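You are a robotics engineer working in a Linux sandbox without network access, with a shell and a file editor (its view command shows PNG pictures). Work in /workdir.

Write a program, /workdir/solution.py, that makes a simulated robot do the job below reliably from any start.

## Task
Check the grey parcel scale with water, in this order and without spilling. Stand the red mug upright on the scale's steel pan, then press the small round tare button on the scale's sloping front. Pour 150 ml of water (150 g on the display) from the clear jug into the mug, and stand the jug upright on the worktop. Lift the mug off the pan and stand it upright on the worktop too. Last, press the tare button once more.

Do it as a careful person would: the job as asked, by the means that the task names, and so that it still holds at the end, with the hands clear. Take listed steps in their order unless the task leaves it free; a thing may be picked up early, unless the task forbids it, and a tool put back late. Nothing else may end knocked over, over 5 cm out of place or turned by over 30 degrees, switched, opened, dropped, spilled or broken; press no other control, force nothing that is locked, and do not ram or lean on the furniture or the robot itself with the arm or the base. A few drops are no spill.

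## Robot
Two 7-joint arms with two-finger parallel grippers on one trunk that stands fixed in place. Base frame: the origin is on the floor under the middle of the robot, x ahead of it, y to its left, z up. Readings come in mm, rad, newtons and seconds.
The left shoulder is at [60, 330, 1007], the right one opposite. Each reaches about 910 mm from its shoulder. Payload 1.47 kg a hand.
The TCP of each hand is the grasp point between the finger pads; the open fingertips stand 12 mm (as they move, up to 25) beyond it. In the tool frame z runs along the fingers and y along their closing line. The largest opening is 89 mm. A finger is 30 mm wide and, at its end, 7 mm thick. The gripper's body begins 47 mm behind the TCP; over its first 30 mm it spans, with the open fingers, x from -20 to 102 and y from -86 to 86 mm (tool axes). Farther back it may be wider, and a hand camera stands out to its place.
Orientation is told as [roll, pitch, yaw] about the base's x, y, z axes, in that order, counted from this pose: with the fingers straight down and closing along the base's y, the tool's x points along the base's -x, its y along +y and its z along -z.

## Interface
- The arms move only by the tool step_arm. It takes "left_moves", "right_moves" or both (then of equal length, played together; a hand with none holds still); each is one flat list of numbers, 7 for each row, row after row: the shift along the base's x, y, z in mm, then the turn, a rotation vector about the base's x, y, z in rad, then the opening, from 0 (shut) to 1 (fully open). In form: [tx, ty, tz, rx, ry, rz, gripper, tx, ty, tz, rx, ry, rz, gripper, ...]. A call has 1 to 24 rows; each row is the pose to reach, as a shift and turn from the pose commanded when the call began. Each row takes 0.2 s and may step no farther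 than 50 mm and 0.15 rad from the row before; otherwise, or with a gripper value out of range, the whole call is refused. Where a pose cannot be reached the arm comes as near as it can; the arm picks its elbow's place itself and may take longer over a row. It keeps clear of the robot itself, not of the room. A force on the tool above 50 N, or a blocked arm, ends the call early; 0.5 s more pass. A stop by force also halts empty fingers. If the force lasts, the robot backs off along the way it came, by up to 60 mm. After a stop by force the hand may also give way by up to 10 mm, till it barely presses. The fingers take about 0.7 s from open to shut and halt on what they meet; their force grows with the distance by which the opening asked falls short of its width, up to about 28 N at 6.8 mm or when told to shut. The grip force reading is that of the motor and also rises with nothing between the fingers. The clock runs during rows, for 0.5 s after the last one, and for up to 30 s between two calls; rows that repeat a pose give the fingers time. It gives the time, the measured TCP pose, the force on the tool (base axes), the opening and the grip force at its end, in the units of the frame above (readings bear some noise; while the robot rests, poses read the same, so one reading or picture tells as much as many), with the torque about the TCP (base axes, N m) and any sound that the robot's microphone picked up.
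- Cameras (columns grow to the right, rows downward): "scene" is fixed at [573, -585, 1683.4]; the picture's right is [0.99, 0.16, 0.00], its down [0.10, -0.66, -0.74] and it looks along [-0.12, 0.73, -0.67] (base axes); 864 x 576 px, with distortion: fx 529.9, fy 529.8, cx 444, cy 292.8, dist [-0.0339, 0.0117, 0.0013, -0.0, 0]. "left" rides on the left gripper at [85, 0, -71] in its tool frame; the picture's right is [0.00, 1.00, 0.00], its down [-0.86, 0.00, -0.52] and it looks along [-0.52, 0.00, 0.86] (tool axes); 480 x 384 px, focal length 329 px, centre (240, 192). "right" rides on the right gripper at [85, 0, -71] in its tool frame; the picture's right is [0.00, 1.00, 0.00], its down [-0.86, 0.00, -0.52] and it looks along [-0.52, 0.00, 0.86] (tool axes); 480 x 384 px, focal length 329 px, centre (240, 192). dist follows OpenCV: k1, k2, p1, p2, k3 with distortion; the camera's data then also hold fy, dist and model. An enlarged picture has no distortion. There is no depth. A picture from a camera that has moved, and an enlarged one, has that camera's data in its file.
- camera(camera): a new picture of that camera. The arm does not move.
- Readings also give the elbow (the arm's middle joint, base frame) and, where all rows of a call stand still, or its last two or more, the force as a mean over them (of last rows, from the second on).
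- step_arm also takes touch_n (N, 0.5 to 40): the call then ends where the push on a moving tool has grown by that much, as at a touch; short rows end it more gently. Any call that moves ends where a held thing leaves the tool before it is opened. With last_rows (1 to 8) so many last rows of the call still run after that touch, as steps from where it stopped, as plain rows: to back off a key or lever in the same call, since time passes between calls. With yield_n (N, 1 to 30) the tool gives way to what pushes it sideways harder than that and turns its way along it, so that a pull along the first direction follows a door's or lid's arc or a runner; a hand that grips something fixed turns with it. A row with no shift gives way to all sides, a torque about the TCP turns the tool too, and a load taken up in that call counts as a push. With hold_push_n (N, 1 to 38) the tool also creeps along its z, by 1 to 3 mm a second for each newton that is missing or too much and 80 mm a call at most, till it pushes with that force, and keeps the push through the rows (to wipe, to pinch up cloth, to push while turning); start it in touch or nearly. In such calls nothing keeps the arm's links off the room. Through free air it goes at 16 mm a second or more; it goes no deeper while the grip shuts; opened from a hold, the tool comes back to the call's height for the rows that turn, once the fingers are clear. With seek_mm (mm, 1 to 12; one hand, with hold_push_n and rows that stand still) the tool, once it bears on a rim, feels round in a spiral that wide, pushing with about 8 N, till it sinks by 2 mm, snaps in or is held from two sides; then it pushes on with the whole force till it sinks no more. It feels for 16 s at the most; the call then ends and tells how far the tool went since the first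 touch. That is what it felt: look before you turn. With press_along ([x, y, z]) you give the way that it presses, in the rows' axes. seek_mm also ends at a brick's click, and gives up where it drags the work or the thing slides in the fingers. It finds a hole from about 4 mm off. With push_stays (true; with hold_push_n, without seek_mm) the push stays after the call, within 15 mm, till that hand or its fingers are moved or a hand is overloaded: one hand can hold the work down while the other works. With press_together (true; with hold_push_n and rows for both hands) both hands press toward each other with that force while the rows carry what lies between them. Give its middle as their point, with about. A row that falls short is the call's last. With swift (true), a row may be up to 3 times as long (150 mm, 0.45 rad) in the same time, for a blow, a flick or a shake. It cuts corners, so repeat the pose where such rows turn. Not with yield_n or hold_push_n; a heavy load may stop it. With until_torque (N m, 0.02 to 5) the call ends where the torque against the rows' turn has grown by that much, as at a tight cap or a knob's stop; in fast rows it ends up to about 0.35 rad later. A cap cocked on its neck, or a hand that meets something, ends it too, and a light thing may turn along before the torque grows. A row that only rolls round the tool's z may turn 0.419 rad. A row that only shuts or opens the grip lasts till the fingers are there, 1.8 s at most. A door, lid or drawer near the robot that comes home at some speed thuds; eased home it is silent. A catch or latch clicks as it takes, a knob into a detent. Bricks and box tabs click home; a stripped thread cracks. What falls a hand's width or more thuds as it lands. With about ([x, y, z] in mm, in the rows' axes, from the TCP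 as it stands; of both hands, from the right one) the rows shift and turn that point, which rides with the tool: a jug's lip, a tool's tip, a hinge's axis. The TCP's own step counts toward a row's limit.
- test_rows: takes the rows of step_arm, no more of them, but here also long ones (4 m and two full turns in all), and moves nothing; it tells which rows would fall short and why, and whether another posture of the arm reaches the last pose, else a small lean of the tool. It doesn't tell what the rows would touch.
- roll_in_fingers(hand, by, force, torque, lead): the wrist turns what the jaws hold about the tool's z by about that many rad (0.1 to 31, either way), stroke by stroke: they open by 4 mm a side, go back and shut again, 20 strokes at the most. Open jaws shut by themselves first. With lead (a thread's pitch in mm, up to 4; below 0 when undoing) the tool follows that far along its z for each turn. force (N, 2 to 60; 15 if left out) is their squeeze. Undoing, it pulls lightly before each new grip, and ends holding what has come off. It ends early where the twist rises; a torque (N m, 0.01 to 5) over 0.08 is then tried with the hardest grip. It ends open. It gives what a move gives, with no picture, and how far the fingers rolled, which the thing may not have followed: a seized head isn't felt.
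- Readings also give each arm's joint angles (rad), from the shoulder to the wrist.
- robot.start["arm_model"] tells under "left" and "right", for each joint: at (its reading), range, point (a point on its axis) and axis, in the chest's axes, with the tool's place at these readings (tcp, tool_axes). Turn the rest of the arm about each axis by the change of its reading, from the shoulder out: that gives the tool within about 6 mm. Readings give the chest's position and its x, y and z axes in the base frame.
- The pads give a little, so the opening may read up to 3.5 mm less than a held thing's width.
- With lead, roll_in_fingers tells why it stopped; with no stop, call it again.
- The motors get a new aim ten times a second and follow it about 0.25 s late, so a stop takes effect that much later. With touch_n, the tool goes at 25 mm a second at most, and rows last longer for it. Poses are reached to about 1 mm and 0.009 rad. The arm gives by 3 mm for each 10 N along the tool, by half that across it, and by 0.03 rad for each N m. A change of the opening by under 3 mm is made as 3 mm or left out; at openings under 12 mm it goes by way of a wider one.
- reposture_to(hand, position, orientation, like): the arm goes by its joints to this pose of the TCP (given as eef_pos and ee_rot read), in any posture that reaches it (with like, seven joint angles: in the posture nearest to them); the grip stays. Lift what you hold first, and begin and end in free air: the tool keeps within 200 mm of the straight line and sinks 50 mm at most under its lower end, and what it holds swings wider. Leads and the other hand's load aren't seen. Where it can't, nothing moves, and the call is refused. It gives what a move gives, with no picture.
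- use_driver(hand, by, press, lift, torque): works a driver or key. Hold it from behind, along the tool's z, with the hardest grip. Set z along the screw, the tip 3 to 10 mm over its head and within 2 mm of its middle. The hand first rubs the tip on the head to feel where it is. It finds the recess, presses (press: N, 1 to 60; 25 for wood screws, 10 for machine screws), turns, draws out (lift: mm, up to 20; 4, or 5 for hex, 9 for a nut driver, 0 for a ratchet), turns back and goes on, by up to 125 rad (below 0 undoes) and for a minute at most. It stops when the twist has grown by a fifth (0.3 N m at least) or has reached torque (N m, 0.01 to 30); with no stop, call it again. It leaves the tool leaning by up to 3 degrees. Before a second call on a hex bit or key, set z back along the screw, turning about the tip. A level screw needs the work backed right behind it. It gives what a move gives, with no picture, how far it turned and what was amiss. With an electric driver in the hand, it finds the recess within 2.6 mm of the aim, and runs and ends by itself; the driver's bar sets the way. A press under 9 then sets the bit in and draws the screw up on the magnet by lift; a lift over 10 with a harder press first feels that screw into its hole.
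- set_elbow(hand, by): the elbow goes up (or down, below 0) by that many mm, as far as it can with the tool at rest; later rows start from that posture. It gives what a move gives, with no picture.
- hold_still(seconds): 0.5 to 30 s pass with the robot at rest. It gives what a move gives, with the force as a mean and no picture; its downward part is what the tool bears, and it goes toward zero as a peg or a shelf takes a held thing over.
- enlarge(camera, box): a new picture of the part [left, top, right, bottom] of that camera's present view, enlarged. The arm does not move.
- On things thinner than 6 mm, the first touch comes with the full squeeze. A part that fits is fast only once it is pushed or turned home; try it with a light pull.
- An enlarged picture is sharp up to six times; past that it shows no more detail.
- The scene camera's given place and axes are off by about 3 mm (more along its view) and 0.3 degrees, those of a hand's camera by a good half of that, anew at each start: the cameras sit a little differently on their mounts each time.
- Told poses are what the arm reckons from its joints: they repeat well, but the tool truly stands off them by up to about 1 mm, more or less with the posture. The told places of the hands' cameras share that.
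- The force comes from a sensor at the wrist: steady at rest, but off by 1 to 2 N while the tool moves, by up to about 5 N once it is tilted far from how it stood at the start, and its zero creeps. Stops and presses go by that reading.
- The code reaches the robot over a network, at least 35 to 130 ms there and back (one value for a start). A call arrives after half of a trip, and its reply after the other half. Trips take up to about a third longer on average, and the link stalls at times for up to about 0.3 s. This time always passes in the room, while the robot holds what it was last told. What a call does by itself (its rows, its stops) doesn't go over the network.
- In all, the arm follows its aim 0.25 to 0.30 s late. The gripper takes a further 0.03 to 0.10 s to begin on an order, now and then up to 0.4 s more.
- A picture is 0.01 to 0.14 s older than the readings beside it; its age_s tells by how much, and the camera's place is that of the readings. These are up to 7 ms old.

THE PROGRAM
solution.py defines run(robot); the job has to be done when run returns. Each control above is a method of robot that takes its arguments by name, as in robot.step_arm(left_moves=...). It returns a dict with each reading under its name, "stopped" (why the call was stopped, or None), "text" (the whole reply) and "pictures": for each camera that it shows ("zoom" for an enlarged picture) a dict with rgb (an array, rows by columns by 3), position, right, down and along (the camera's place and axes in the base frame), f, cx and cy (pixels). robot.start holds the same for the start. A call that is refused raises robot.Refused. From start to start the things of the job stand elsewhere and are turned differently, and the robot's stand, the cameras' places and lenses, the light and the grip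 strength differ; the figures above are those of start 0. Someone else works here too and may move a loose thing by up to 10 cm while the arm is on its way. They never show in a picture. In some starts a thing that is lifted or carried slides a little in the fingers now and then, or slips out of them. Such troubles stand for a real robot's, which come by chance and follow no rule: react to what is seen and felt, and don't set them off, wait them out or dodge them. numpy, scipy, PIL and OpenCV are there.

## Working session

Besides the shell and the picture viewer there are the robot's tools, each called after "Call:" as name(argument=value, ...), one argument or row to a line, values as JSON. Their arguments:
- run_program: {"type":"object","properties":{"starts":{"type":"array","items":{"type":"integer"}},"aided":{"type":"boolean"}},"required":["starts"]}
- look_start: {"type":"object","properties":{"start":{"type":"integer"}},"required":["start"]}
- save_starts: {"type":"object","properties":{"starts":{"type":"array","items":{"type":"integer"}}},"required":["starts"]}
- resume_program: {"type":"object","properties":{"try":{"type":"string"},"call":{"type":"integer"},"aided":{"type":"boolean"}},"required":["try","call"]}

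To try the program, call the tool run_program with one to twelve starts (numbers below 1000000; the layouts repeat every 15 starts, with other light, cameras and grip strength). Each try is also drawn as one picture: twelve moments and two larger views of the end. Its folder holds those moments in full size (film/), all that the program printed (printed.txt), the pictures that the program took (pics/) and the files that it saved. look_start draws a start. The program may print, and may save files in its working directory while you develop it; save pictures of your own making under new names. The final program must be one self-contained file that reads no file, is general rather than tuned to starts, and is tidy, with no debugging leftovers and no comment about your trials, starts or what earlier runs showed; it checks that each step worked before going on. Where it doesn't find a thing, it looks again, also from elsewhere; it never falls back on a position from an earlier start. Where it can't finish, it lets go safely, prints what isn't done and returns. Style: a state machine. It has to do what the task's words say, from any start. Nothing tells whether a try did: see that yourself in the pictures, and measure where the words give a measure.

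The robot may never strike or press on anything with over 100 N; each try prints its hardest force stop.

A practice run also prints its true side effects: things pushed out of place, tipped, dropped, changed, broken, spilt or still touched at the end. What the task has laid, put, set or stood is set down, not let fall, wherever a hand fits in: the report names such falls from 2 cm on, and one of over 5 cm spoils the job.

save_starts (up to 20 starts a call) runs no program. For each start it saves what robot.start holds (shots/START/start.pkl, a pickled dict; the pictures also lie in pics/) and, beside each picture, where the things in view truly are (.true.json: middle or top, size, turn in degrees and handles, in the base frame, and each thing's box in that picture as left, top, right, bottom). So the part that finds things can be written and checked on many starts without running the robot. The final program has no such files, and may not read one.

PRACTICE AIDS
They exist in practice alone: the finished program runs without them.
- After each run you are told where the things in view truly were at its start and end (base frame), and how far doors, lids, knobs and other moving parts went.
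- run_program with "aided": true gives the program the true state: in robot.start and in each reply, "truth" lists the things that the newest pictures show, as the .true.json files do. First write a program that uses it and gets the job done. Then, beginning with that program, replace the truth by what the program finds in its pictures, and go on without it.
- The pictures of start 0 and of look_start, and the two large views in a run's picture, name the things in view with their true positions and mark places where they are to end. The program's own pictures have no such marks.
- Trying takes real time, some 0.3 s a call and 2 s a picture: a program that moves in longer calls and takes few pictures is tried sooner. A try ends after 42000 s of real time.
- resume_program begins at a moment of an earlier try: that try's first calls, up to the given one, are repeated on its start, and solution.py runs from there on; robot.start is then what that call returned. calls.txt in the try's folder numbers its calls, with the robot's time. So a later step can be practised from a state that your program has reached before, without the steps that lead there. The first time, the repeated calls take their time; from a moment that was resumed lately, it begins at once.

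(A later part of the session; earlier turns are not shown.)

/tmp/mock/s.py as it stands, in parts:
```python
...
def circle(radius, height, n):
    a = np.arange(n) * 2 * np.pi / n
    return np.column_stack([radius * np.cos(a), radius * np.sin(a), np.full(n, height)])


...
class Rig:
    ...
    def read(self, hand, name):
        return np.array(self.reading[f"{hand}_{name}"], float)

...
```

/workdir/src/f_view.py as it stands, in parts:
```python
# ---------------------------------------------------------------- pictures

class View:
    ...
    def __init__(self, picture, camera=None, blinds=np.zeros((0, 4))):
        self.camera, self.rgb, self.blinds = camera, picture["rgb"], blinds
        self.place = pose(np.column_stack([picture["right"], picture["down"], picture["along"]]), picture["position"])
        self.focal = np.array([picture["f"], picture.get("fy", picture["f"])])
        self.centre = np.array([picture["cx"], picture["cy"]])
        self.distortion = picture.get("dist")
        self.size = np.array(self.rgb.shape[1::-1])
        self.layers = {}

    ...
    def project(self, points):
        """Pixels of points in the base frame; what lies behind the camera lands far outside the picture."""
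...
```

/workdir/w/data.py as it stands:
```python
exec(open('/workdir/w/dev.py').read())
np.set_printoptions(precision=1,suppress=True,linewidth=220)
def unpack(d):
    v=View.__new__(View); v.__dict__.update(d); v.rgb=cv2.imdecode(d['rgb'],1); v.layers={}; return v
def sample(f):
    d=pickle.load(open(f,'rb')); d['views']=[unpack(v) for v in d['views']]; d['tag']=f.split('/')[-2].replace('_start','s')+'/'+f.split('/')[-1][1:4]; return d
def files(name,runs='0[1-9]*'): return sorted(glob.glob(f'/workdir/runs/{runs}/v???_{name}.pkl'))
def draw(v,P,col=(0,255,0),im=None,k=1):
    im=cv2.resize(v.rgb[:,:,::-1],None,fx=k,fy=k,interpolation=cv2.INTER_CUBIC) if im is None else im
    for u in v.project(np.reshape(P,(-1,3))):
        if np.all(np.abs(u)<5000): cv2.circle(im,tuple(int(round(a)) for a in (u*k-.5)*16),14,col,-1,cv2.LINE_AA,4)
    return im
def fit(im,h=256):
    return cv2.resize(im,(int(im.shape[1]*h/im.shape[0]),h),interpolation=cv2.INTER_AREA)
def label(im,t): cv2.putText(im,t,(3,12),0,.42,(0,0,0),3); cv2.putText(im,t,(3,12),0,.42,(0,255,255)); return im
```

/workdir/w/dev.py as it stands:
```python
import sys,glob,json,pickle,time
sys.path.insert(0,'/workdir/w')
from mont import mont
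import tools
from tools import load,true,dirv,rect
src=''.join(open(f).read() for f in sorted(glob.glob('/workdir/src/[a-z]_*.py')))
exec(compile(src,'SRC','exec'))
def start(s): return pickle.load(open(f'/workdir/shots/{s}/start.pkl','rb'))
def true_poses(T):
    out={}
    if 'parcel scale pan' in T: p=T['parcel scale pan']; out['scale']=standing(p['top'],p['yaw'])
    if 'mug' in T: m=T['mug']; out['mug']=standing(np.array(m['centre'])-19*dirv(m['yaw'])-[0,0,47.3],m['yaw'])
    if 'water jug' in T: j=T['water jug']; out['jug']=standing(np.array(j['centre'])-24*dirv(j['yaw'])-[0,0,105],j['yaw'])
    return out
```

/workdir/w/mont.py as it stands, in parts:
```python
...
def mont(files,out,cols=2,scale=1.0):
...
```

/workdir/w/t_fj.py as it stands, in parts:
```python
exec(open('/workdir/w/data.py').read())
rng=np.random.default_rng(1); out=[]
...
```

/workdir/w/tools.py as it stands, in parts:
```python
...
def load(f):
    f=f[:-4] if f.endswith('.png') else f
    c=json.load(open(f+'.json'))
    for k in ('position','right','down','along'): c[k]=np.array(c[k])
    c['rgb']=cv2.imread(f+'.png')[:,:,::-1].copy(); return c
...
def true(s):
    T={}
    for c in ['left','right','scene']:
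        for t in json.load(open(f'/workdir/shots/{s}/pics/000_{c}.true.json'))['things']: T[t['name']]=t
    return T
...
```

View /workdir/w/a.png

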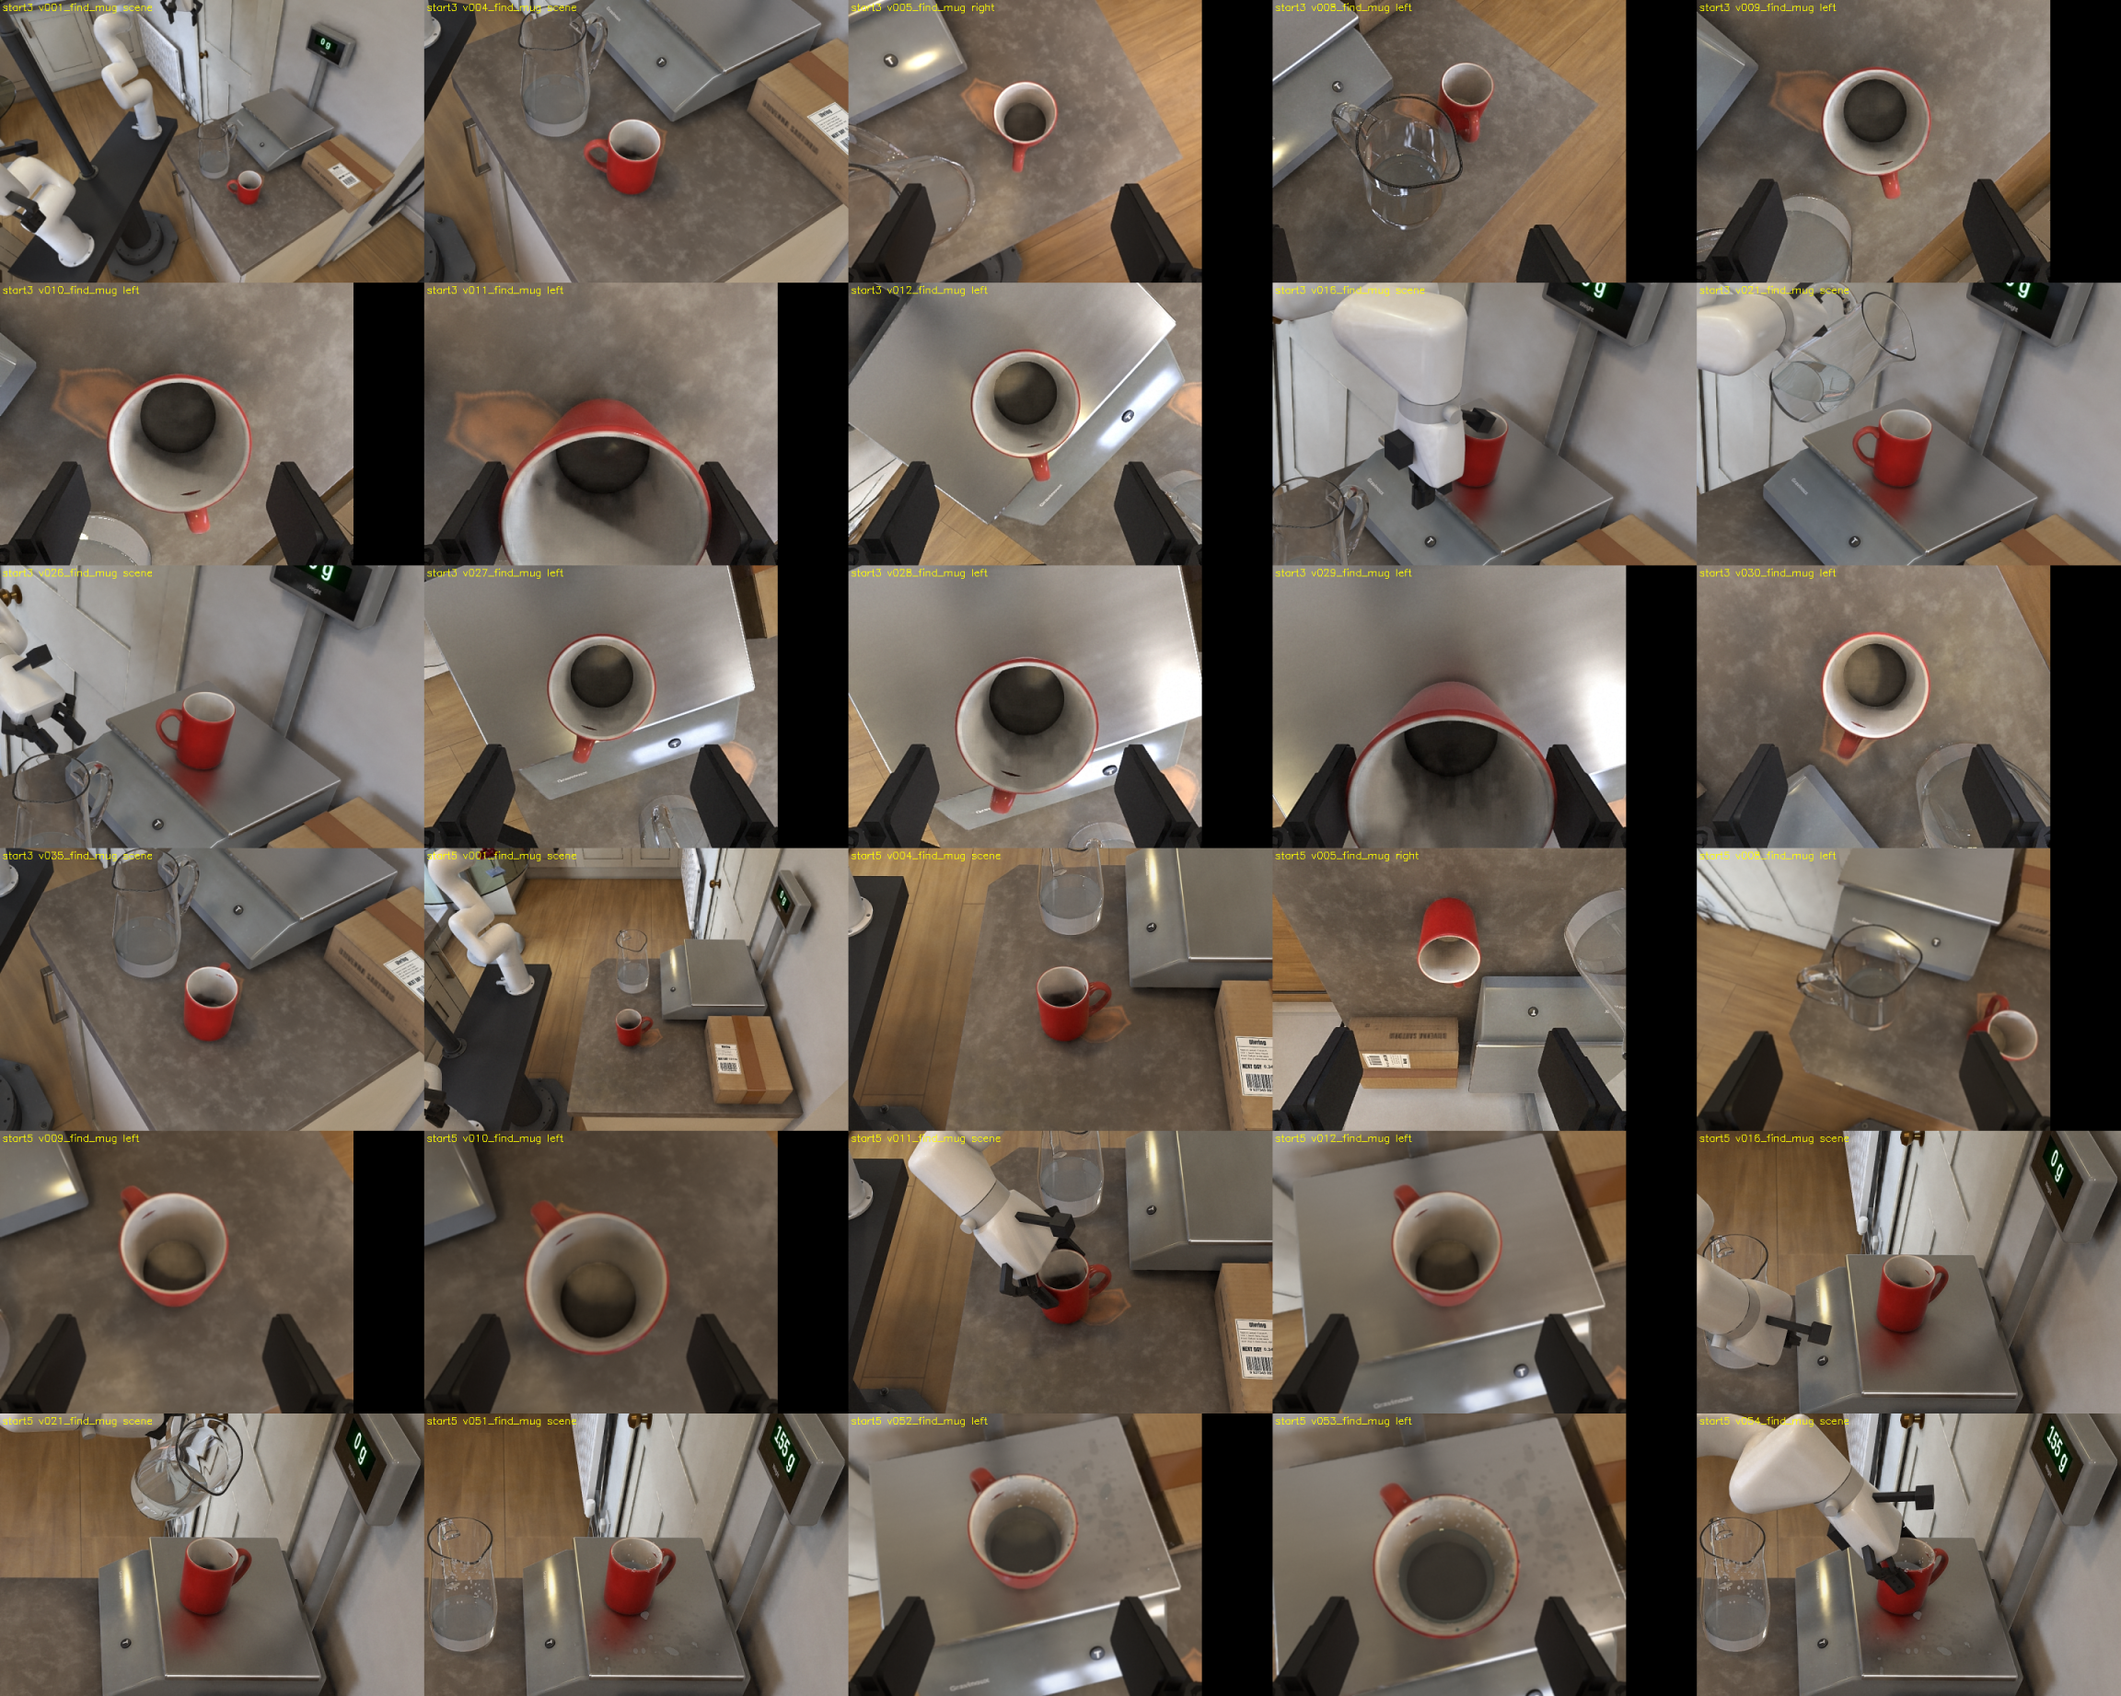

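```bash
cd /workdir && python3 -c "
import json
for s in range(15):
  d=json.load(open(f'shots/{s}/pics/000_scene.true.json')); d=d if isinstance(d,list) else d['things']
  print(s,[(t['name'][-6:],t.get('size'),(t.get('top') or t.get('centre'))[2]) for t in d])
"; python3 - <<'E'
import json
for s in (4,):
  d=json.load(open(f'/workdir/shots/{s}/pics/000_scene.true.json')); d=d if isinstance(d,list) else d['things']
  for t in d: print(t)
E
```

```text
0 [('mug', [116.0, 78.0, 95.0], 957.0), ('le pan', [296.0, 220.0], 1015.0), ('button', None, 974.0), ('er jug', [175.0, 119.0, 210.0], 1015.0), ('orktop', [560.0, 480.0], 910.0), (' scale', [320.0, 360.0, 420.0], 1120.0)]
1 [('mug', [116.0, 78.0, 95.0], 957.0), ('le pan', [296.0, 220.0], 1015.0), ('button', None, 974.0), ('er jug', [175.0, 119.0, 210.0], 1015.0)]
2 [('mug', [116.0, 78.0, 95.0], 957.0), ('le pan', [296.0, 220.0], 1015.0), ('button', None, 974.0), ('er jug', [175.0, 119.0, 210.0], 1015.0), ('orktop', [560.0, 480.0], 910.0)]
3 [('mug', [116.0, 78.0, 95.0], 957.0), ('le pan', [296.0, 220.0], 1015.0), ('button', None, 974.0), ('er jug', [175.0, 119.0, 210.0], 1015.0)]
4 [('mug', [116.0, 78.0, 95.0], 957.0), ('le pan', [296.0, 220.0], 1009.0), ('button', None, 971.0), ('er jug', [175.0, 119.0, 210.0], 1015.0), ('orktop', [560.0, 480.0], 910.0)]
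5 [('mug', [116.0, 78.0, 95.0], 957.0), ('le pan', [296.0, 220.0], 1015.0), ('button', None, 974.0), ('er jug', [175.0, 119.0, 210.0], 1015.0), ('orktop', [560.0, 480.0], 910.0)]
6 [('mug', [116.0, 78.0, 95.0], 957.0), ('le pan', [296.0, 220.0], 1015.0), ('button', None, 974.0), ('er jug', [175.0, 119.0, 210.0], 1015.0), ('orktop', [560.0, 480.0], 910.0)]
7 [('mug', [116.0, 78.0, 95.0], 957.0), ('le pan', [296.0, 220.0], 1015.0), ('button', None, 974.0), ('er jug', [175.0, 119.0, 210.0], 1015.0), ('orktop', [560.0, 480.0], 910.0)]
8 [('mug', [116.0, 78.0, 95.0], 957.0), ('le pan', [296.0, 220.0], 1015.0), ('button', None, 974.0), ('er jug', [175.0, 119.0, 210.0], 1015.0), ('orktop', [560.0, 480.0], 910.0), (' scale', [320.0, 360.0, 420.0], 1120.0)]
9 [('mug', [116.0, 78.0, 95.0], 957.0), ('le pan', [296.0, 220.0], 1015.0), ('button', None, 974.0), ('er jug', [175.0, 119.0, 210.0], 1015.0), ('orktop', [560.0, 480.0], 910.0)]
10 [('mug', [116.0, 78.0, 95.0], 957.0), ('le pan', [296.0, 220.0], 1015.0), ('button', None, 974.0), ('er jug', [175.0, 119.0, 210.0], 1015.0), ('orktop', [560.0, 480.0], 910.0)]
11 [('mug', [116.0, 78.0, 95.0], 957.0), ('le pan', [296.0, 220.0], 1015.0), ('button', None, 974.0), ('er jug', [175.0, 119.0, 210.0], 1015.0), ('orktop', [560.0, 480.0], 910.0), (' scale', [320.0, 360.0, 420.0], 1120.0)]
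12 [('mug', [116.0, 78.0, 95.0], 957.0), ('le pan', [296.0, 220.0], 1015.0), ('button', None, 974.0), ('er jug', [175.0, 119.0, 210.0], 1015.0)]
13 [('mug', [116.0, 78.0, 95.0], 957.0), ('le pan', [296.0, 220.0], 1015.0), ('button', None, 974.0), ('er jug', [175.0, 119.0, 210.0], 1015.0), ('orktop', [560.0, 480.0], 910.0)]
14 [('mug', [116.0, 78.0, 95.0], 957.0), ('le pan', [296.0, 220.0], 1015.0), ('button', None, 974.0), ('er jug', [175.0, 119.0, 210.0], 1015.0), ('orktop', [560.0, 480.0], 910.0)]
{'name': 'mug', 'centre': [530.0, -22.0, 957.0], 'size': [116.0, 78.0, 95.0], 'yaw': -146.0, 'tilt': 0, 'foot_top_z': [910.0, 1005.0], 'handles': [[486.0, -52.0, 965.0]], 'box': [387, 319, 448, 379]}
{'name': 'parcel scale pan', 'top': [618.0, 351.0, 1009.0], 'size': [296.0, 220.0], 'yaw': -45.0}
{'name': 'parcel scale tare button', 'centre': [546.0, 192.0, 971.0], 'handles': [[546.0, 191.0, 972.0]], 'moves': 'slides', 'axis': [0.39, 0.33, -0.86], 'now': -0.0, 'shut_open': [0.0, 2.0], 'box': [487, 275, 495, 284]}
{'name': 'water jug', 'centre': [347.0, 102.0, 1015.0], 'size': [175.0, 119.0, 210.0], 'yaw': 164.0, 'tilt': 0, 'foot_top_z': [910.0, 1120.0], 'handles': [[269.0, 124.0, 1044.0]], 'box': [360, 196, 424, 303]}
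{'name': 'short worktop', 'top': [679.0, 85.0, 910.0], 'size': [560.0, 480.0], 'yaw': 45.0, 'box': [337, 237, 716, 539]}
```

Call:
save_starts(
  starts=[105,106,107,108,109,110,111,112,113,114,115,116,117,118,119,120,121,122,123,124],
)

```text
shots/105: start.pkl, pics/000_scene.true.json, pics/000_right.true.json, pics/000_left.true.json
shots/106: start.pkl, pics/000_scene.true.json, pics/000_right.true.json, pics/000_left.true.json
shots/107: start.pkl, pics/000_scene.true.json, pics/000_right.true.json, pics/000_left.true.json
shots/108: start.pkl, pics/000_scene.true.json, pics/000_right.true.json, pics/000_left.true.json
shots/109: start.pkl, pics/000_scene.true.json, pics/000_right.true.json, pics/000_left.true.json
shots/110: start.pkl, pics/000_scene.true.json, pics/000_right.true.json, pics/000_left.true.json
shots/111: start.pkl, pics/000_scene.true.json, pics/000_right.true.json, pics/000_left.true.json
shots/112: start.pkl, pics/000_scene.true.json, pics/000_right.true.json, pics/000_left.true.json
shots/113: start.pkl, pics/000_scene.true.json, pics/000_right.true.json, pics/000_left.true.json
shots/114: start.pkl, pics/000_scene.true.json, pics/000_right.true.json, pics/000_left.true.json
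shots/115: start.pkl, pics/000_scene.true.json, pics/000_right.true.json, pics/000_left.true.json
shots/116: start.pkl, pics/000_scene.true.json, pics/000_right.true.json, pics/000_left.true.json
shots/117: start.pkl, pics/000_scene.true.json, pics/000_right.true.json, pics/000_left.true.json
shots/118: start.pkl, pics/000_scene.true.json, pics/000_right.true.json, pics/000_left.true.json
shots/119: start.pkl, pics/000_scene.true.json, pics/000_right.true.json, pics/000_left.true.json
shots/120: start.pkl, pics/000_scene.true.json, pics/000_right.true.json, pics/000_left.true.json
shots/121: start.pkl, pics/000_scene.true.json, pics/000_right.true.json, pics/000_left.true.json
shots/122: start.pkl, pics/000_scene.true.json, pics/000_right.true.json, pics/000_left.true.json
shots/123: start.pkl, pics/000_scene.true.json, pics/000_right.true.json, pics/000_left.true.json
shots/124: start.pkl, pics/000_scene.true.json, pics/000_right.true.json, pics/000_left.true.json
```

Call:
save_starts(
  starts=[125,126,127,128,129,130,131,132,133,134,135,136,137,138,139,140,141,142,143,144],
)

```text
shots/125: start.pkl, pics/000_scene.true.json, pics/000_right.true.json, pics/000_left.true.json
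shots/126: start.pkl, pics/000_scene.true.json, pics/000_right.true.json, pics/000_left.true.json
shots/127: start.pkl, pics/000_scene.true.json, pics/000_right.true.json, pics/000_left.true.json
shots/128: start.pkl, pics/000_scene.true.json, pics/000_right.true.json, pics/000_left.true.json
shots/129: start.pkl, pics/000_scene.true.json, pics/000_right.true.json, pics/000_left.true.json
shots/130: start.pkl, pics/000_scene.true.json, pics/000_right.true.json, pics/000_left.true.json
shots/131: start.pkl, pics/000_scene.true.json, pics/000_right.true.json, pics/000_left.true.json
shots/132: start.pkl, pics/000_scene.true.json, pics/000_right.true.json, pics/000_left.true.json
shots/133: start.pkl, pics/000_scene.true.json, pics/000_right.true.json, pics/000_left.true.json
shots/134: start.pkl, pics/000_scene.true.json, pics/000_right.true.json, pics/000_left.true.json
shots/135: start.pkl, pics/000_scene.true.json, pics/000_right.true.json, pics/000_left.true.json
shots/136: start.pkl, pics/000_scene.true.json, pics/000_right.true.json, pics/000_left.true.json
shots/137: start.pkl, pics/000_scene.true.json, pics/000_right.true.json, pics/000_left.true.json
shots/138: start.pkl, pics/000_scene.true.json, pics/000_right.true.json, pics/000_left.true.json
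shots/139: start.pkl, pics/000_scene.true.json, pics/000_right.true.json, pics/000_left.true.json
shots/140: start.pkl, pics/000_scene.true.json, pics/000_right.true.json, pics/000_left.true.json
shots/141: start.pkl, pics/000_scene.true.json, pics/000_right.true.json, pics/000_left.true.json
shots/142: start.pkl, pics/000_scene.true.json, pics/000_right.true.json, pics/000_left.true.json
shots/143: start.pkl, pics/000_scene.true.json, pics/000_right.true.json, pics/000_left.true.json
shots/144: start.pkl, pics/000_scene.true.json, pics/000_right.true.json, pics/000_left.true.json
```

```bash
cd /workdir && cat > /tmp/p.py <<'E'
exec(open('/workdir/w/data.py').read())
ims=[]
for s in range(105,145):
    d=json.load(open(f'shots/{s}/pics/000_scene.true.json')); d=d if isinstance(d,list) else d['things']
    P=true_poses({t['name']:t for t in d}); S=P.get('scale'); st=start(s)
    if s<125: print(s,s%15,'scale',S[:3,3] if S is not None else None,'cam',np.array(st['pictures']['scene']['position']),'f %.0f'%st['pictures']['scene']['f'],'ref',np.array(start(s%15)['pictures']['scene']['position']), list(P))
    im=cv2.resize(st['pictures']['scene']['rgb'][:,:,::-1],(432,288),interpolation=cv2.INTER_AREA); cv2.putText(im,f'{s} ({s%15})',(4,20),0,.6,(0,255,255),2); ims.append(im)
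mont(ims[:25],'w/a.png',5)
E
timeout 100 python3 /tmp/p.py
```

```text
105 0 scale [ 626.  414. 1015.] cam [ 818.7 -551.  1675.4] f 549 ref [ 573.  -585.  1683.4] ['scale', 'mug', 'jug']
106 1 scale [ 699.  341. 1015.] cam [ 900.8 -816.2 1947.6] f 764 ref [ 524.8 -572.7 1764.7] ['scale', 'mug', 'jug']
107 2 scale [ 750.  290. 1015.] cam [ 763.9 -814.6 1740.6] f 656 ref [1314.  -598.4 1945.1] ['scale', 'mug', 'jug']
108 3 scale [ 732.  307. 1015.] cam [1017.8 -571.8 1582.8] f 594 ref [ 668.8 -582.6 1720.1] ['scale', 'mug', 'jug']
109 4 scale [ 618.  351. 1009.] cam [ 772.7 -692.5 1586.6] f 548 ref [ 882.4 -383.1 1863.4] ['scale', 'mug', 'jug']
110 5 scale [ 872.  158. 1015.] cam [ 683.6  681.9 1778.8] f 667 ref [ 612.8 -620.6 1772.9] ['scale', 'mug', 'jug']
111 6 scale [ 718.  322. 1015.] cam [1442.6 -275.4 2020.1] f 764 ref [1115.9  -52.7 1880.3] ['scale', 'mug', 'jug']
112 7 scale [ 589.  380. 1015.] cam [1096.5 -396.7 1644.7] f 612 ref [ 866.5 -583.3 1612.3] ['scale', 'mug', 'jug']
113 8 scale [ 675.  293. 1015.] cam [1311.  -331.4 1606.4] f 711 ref [ 500.1 -542.8 1847.5] ['scale', 'mug', 'jug']
114 9 scale [ 685.   91. 1015.] cam [ 684.1  717.4 1582. ] f 617 ref [ 718.  -802.  2139.7] ['scale', 'mug', 'jug']
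115 10 scale [ 684.  285. 1015.] cam [1315.5  -42.7 1661.3] f 764 ref [ 709.4 -683.5 2161.5] ['scale', 'mug', 'jug']
116 11 scale [ 715.  108. 1015.] cam [ 457.4  568.5 1859.3] f 752 ref [ 657.3  559.4 1845.7] ['scale', 'mug', 'jug']
117 12 scale [ 730.  239. 1015.] cam [ 391.3  565.  1841.1] f 695 ref [ 584.6 -520.6 1803.6] ['scale', 'mug', 'jug']
118 13 scale [ 677.  292. 1015.] cam [ 942.3 -474.3 1735.4] f 550 ref [ 550.3 -499.7 1821.2] ['scale', 'mug', 'jug']
119 14 scale [ 694.  275. 1015.] cam [ 589.8 -648.3 1665.7] f 533 ref [1405.8 -220.  2039.4] ['scale', 'mug', 'jug']
120 0 scale [ 626.  414. 1015.] cam [ 959.5 -413.2 1749.4] f 581 ref [ 573.  -585.  1683.4] ['scale', 'mug', 'jug']
121 1 scale [ 699.  341. 1015.] cam [ 281.9  813.6 1650. ] f 753 ref [ 524.8 -572.7 1764.7] ['scale', 'mug', 'jug']
122 2 scale [ 750.  290. 1015.] cam [ 218.6  769.  1692.2] f 764 ref [1314.  -598.4 1945.1] ['scale', 'mug', 'jug']
123 3 scale [ 732.  307. 1015.] cam [1071.9 -410.9 1753.8] f 653 ref [ 668.8 -582.6 1720.1] ['scale', 'mug', 'jug']
124 4 scale [ 618.  351. 1009.] cam [ 919.9 -328.  1884.7] f 550 ref [ 882.4 -383.1 1863.4] ['scale', 'mug', 'jug']
```

View /workdir/w/a.png

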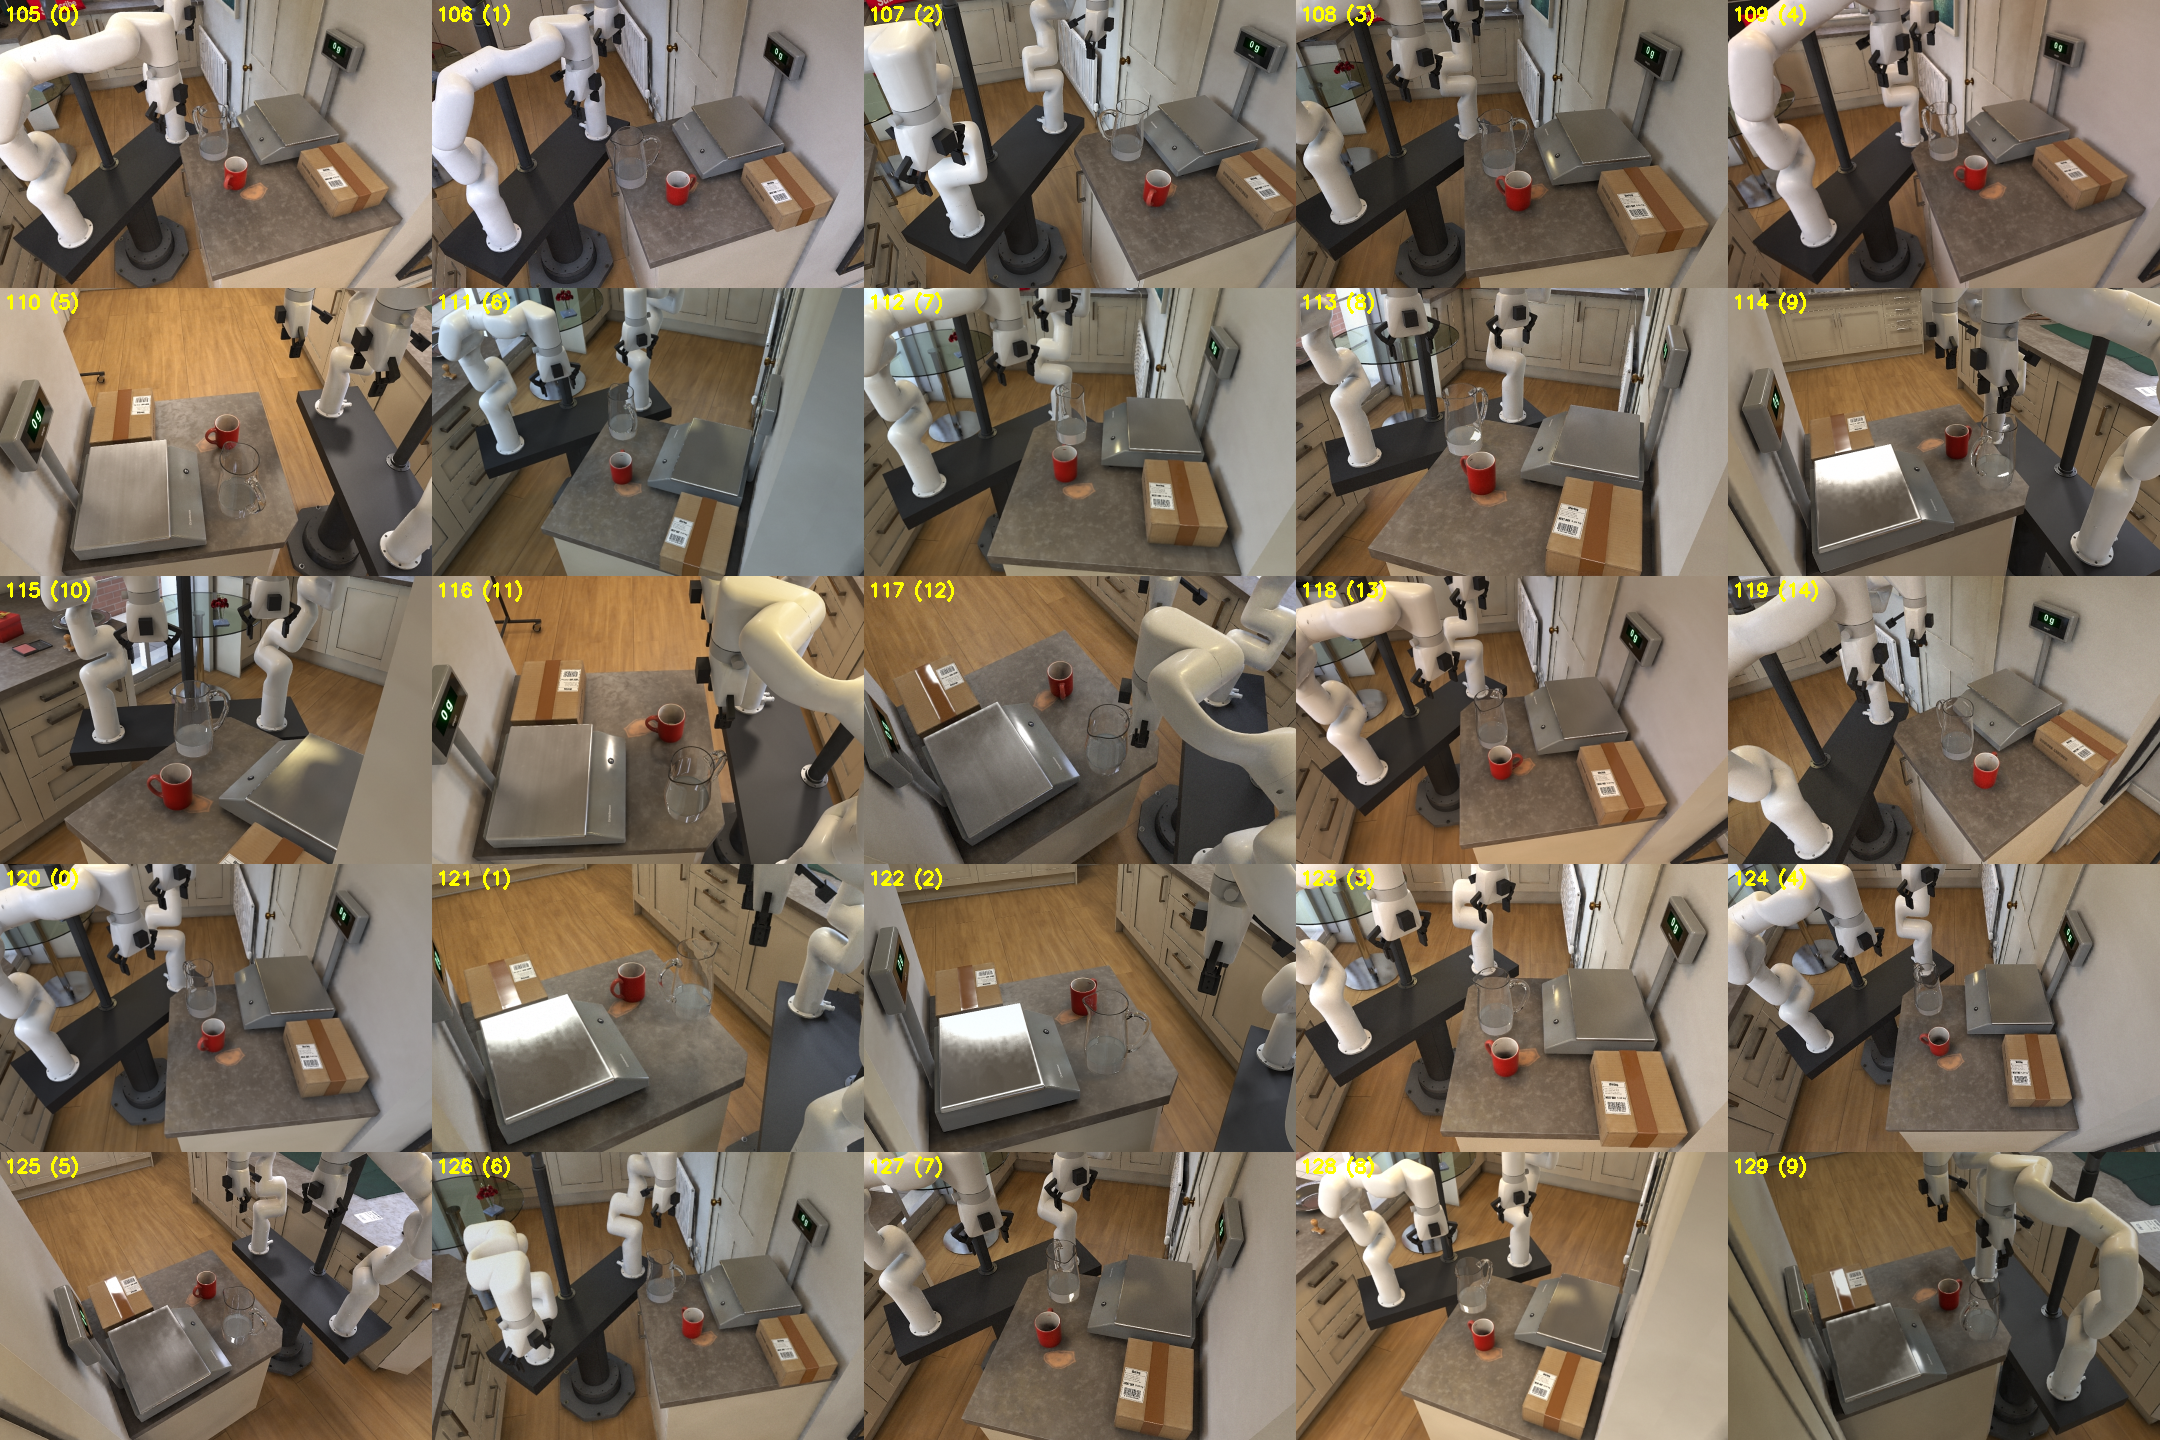

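```bash
cd /workdir && cat > /tmp/p.py <<'E'
exec(open('/workdir/w/data.py').read())
ims=[]
def side(f):
    d=sample(f); v=d['views'][0]; T=d['truth']
    u,w=np.arange(-60,90,.33),np.arange(110,-10,-.33)
    px=v.project(T[:3,3]+u[None,:,None]*T[:3,0]+w[:,None,None]*T[:3,2]).astype(np.float32)-.5
    im=cv2.remap(v.rgb[:,:,::-1].copy(),px,None,cv2.INTER_CUBIC)
    for x in range(-60,90,10):
        for z in range(0,110,10): cv2.circle(im,(int((x+60)/.33),int((110-z)/.33)),1 if x and z else 2,(0,255,0),-1)
    return im
for f in ('runs/019_start5/v004_find_mug.pkl','runs/016_start3/v004_find_mug.pkl','runs/016_start3/v026_find_mug.pkl'): ims.append(side(f))
for f in sorted(glob.glob('runs/019_start11/v*find_mug.pkl'))[7:16]:
    d=sample(f); ims.append(label(fit(d['views'][0].rgb[:,:,::-1].copy(),320),d['tag'])); print(d['tag'],d['fresh'].get('mug'))
mont(ims,'w/a.png',4)
E
timeout 100 python3 /tmp/p.py | cut -c1-220
```

```text
019s11/012 {'name': 'mug', 'centre': [333.0, -196.0, 941.0], 'size': [116.0, 78.0, 95.0], 'yaw': -57.0, 'tilt': 89, 'foot_top_z': [879.0, 1002.0], 'handles': [[353.0, -241.0, 917.0]]}
019s11/013 {'name': 'mug', 'centre': [333.0, -196.0, 941.0], 'size': [116.0, 78.0, 95.0], 'yaw': -57.0, 'tilt': 89, 'foot_top_z': [879.0, 1002.0], 'handles': [[353.0, -241.0, 917.0]]}
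019s11/014 {'name': 'mug', 'centre': [333.0, -196.0, 941.0], 'size': [116.0, 78.0, 95.0], 'yaw': -57.0, 'tilt': 89, 'foot_top_z': [879.0, 1002.0], 'handles': [[353.0, -241.0, 917.0]]}
019s11/015 {'name': 'mug', 'centre': [335.0, -196.0, 941.0], 'size': [116.0, 78.0, 95.0], 'yaw': -56.0, 'tilt': 89, 'foot_top_z': [879.0, 1002.0], 'handles': [[356.0, -240.0, 917.0]]}
019s11/016 {'name': 'mug', 'centre': [335.0, -196.0, 941.0], 'size': [116.0, 78.0, 95.0], 'yaw': -56.0, 'tilt': 89, 'foot_top_z': [879.0, 1002.0], 'handles': [[356.0, -240.0, 917.0]]}
019s11/017 {'name': 'mug', 'centre': [335.0, -196.0, 941.0], 'size': [116.0, 78.0, 95.0], 'yaw': -56.0, 'tilt': 89, 'foot_top_z': [879.0, 1002.0], 'handles': [[356.0, -240.0, 917.0]]}
019s11/018 {'name': 'mug', 'centre': [337.0, -197.0, 941.0], 'size': [116.0, 78.0, 95.0], 'yaw': -55.0, 'tilt': 89, 'foot_top_z': [879.0, 1002.0], 'handles': [[358.0, -241.0, 917.0]]}
019s11/019 {'name': 'mug', 'centre': [337.0, -197.0, 941.0], 'size': [116.0, 78.0, 95.0], 'yaw': -55.0, 'tilt': 89, 'foot_top_z': [879.0, 1002.0], 'handles': [[358.0, -241.0, 917.0]]}
019s11/020 {'name': 'mug', 'centre': [337.0, -197.0, 941.0], 'size': [116.0, 78.0, 95.0], 'yaw': -55.0, 'tilt': 89, 'foot_top_z': [879.0, 1002.0], 'handles': [[358.0, -241.0, 917.0]]}
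```

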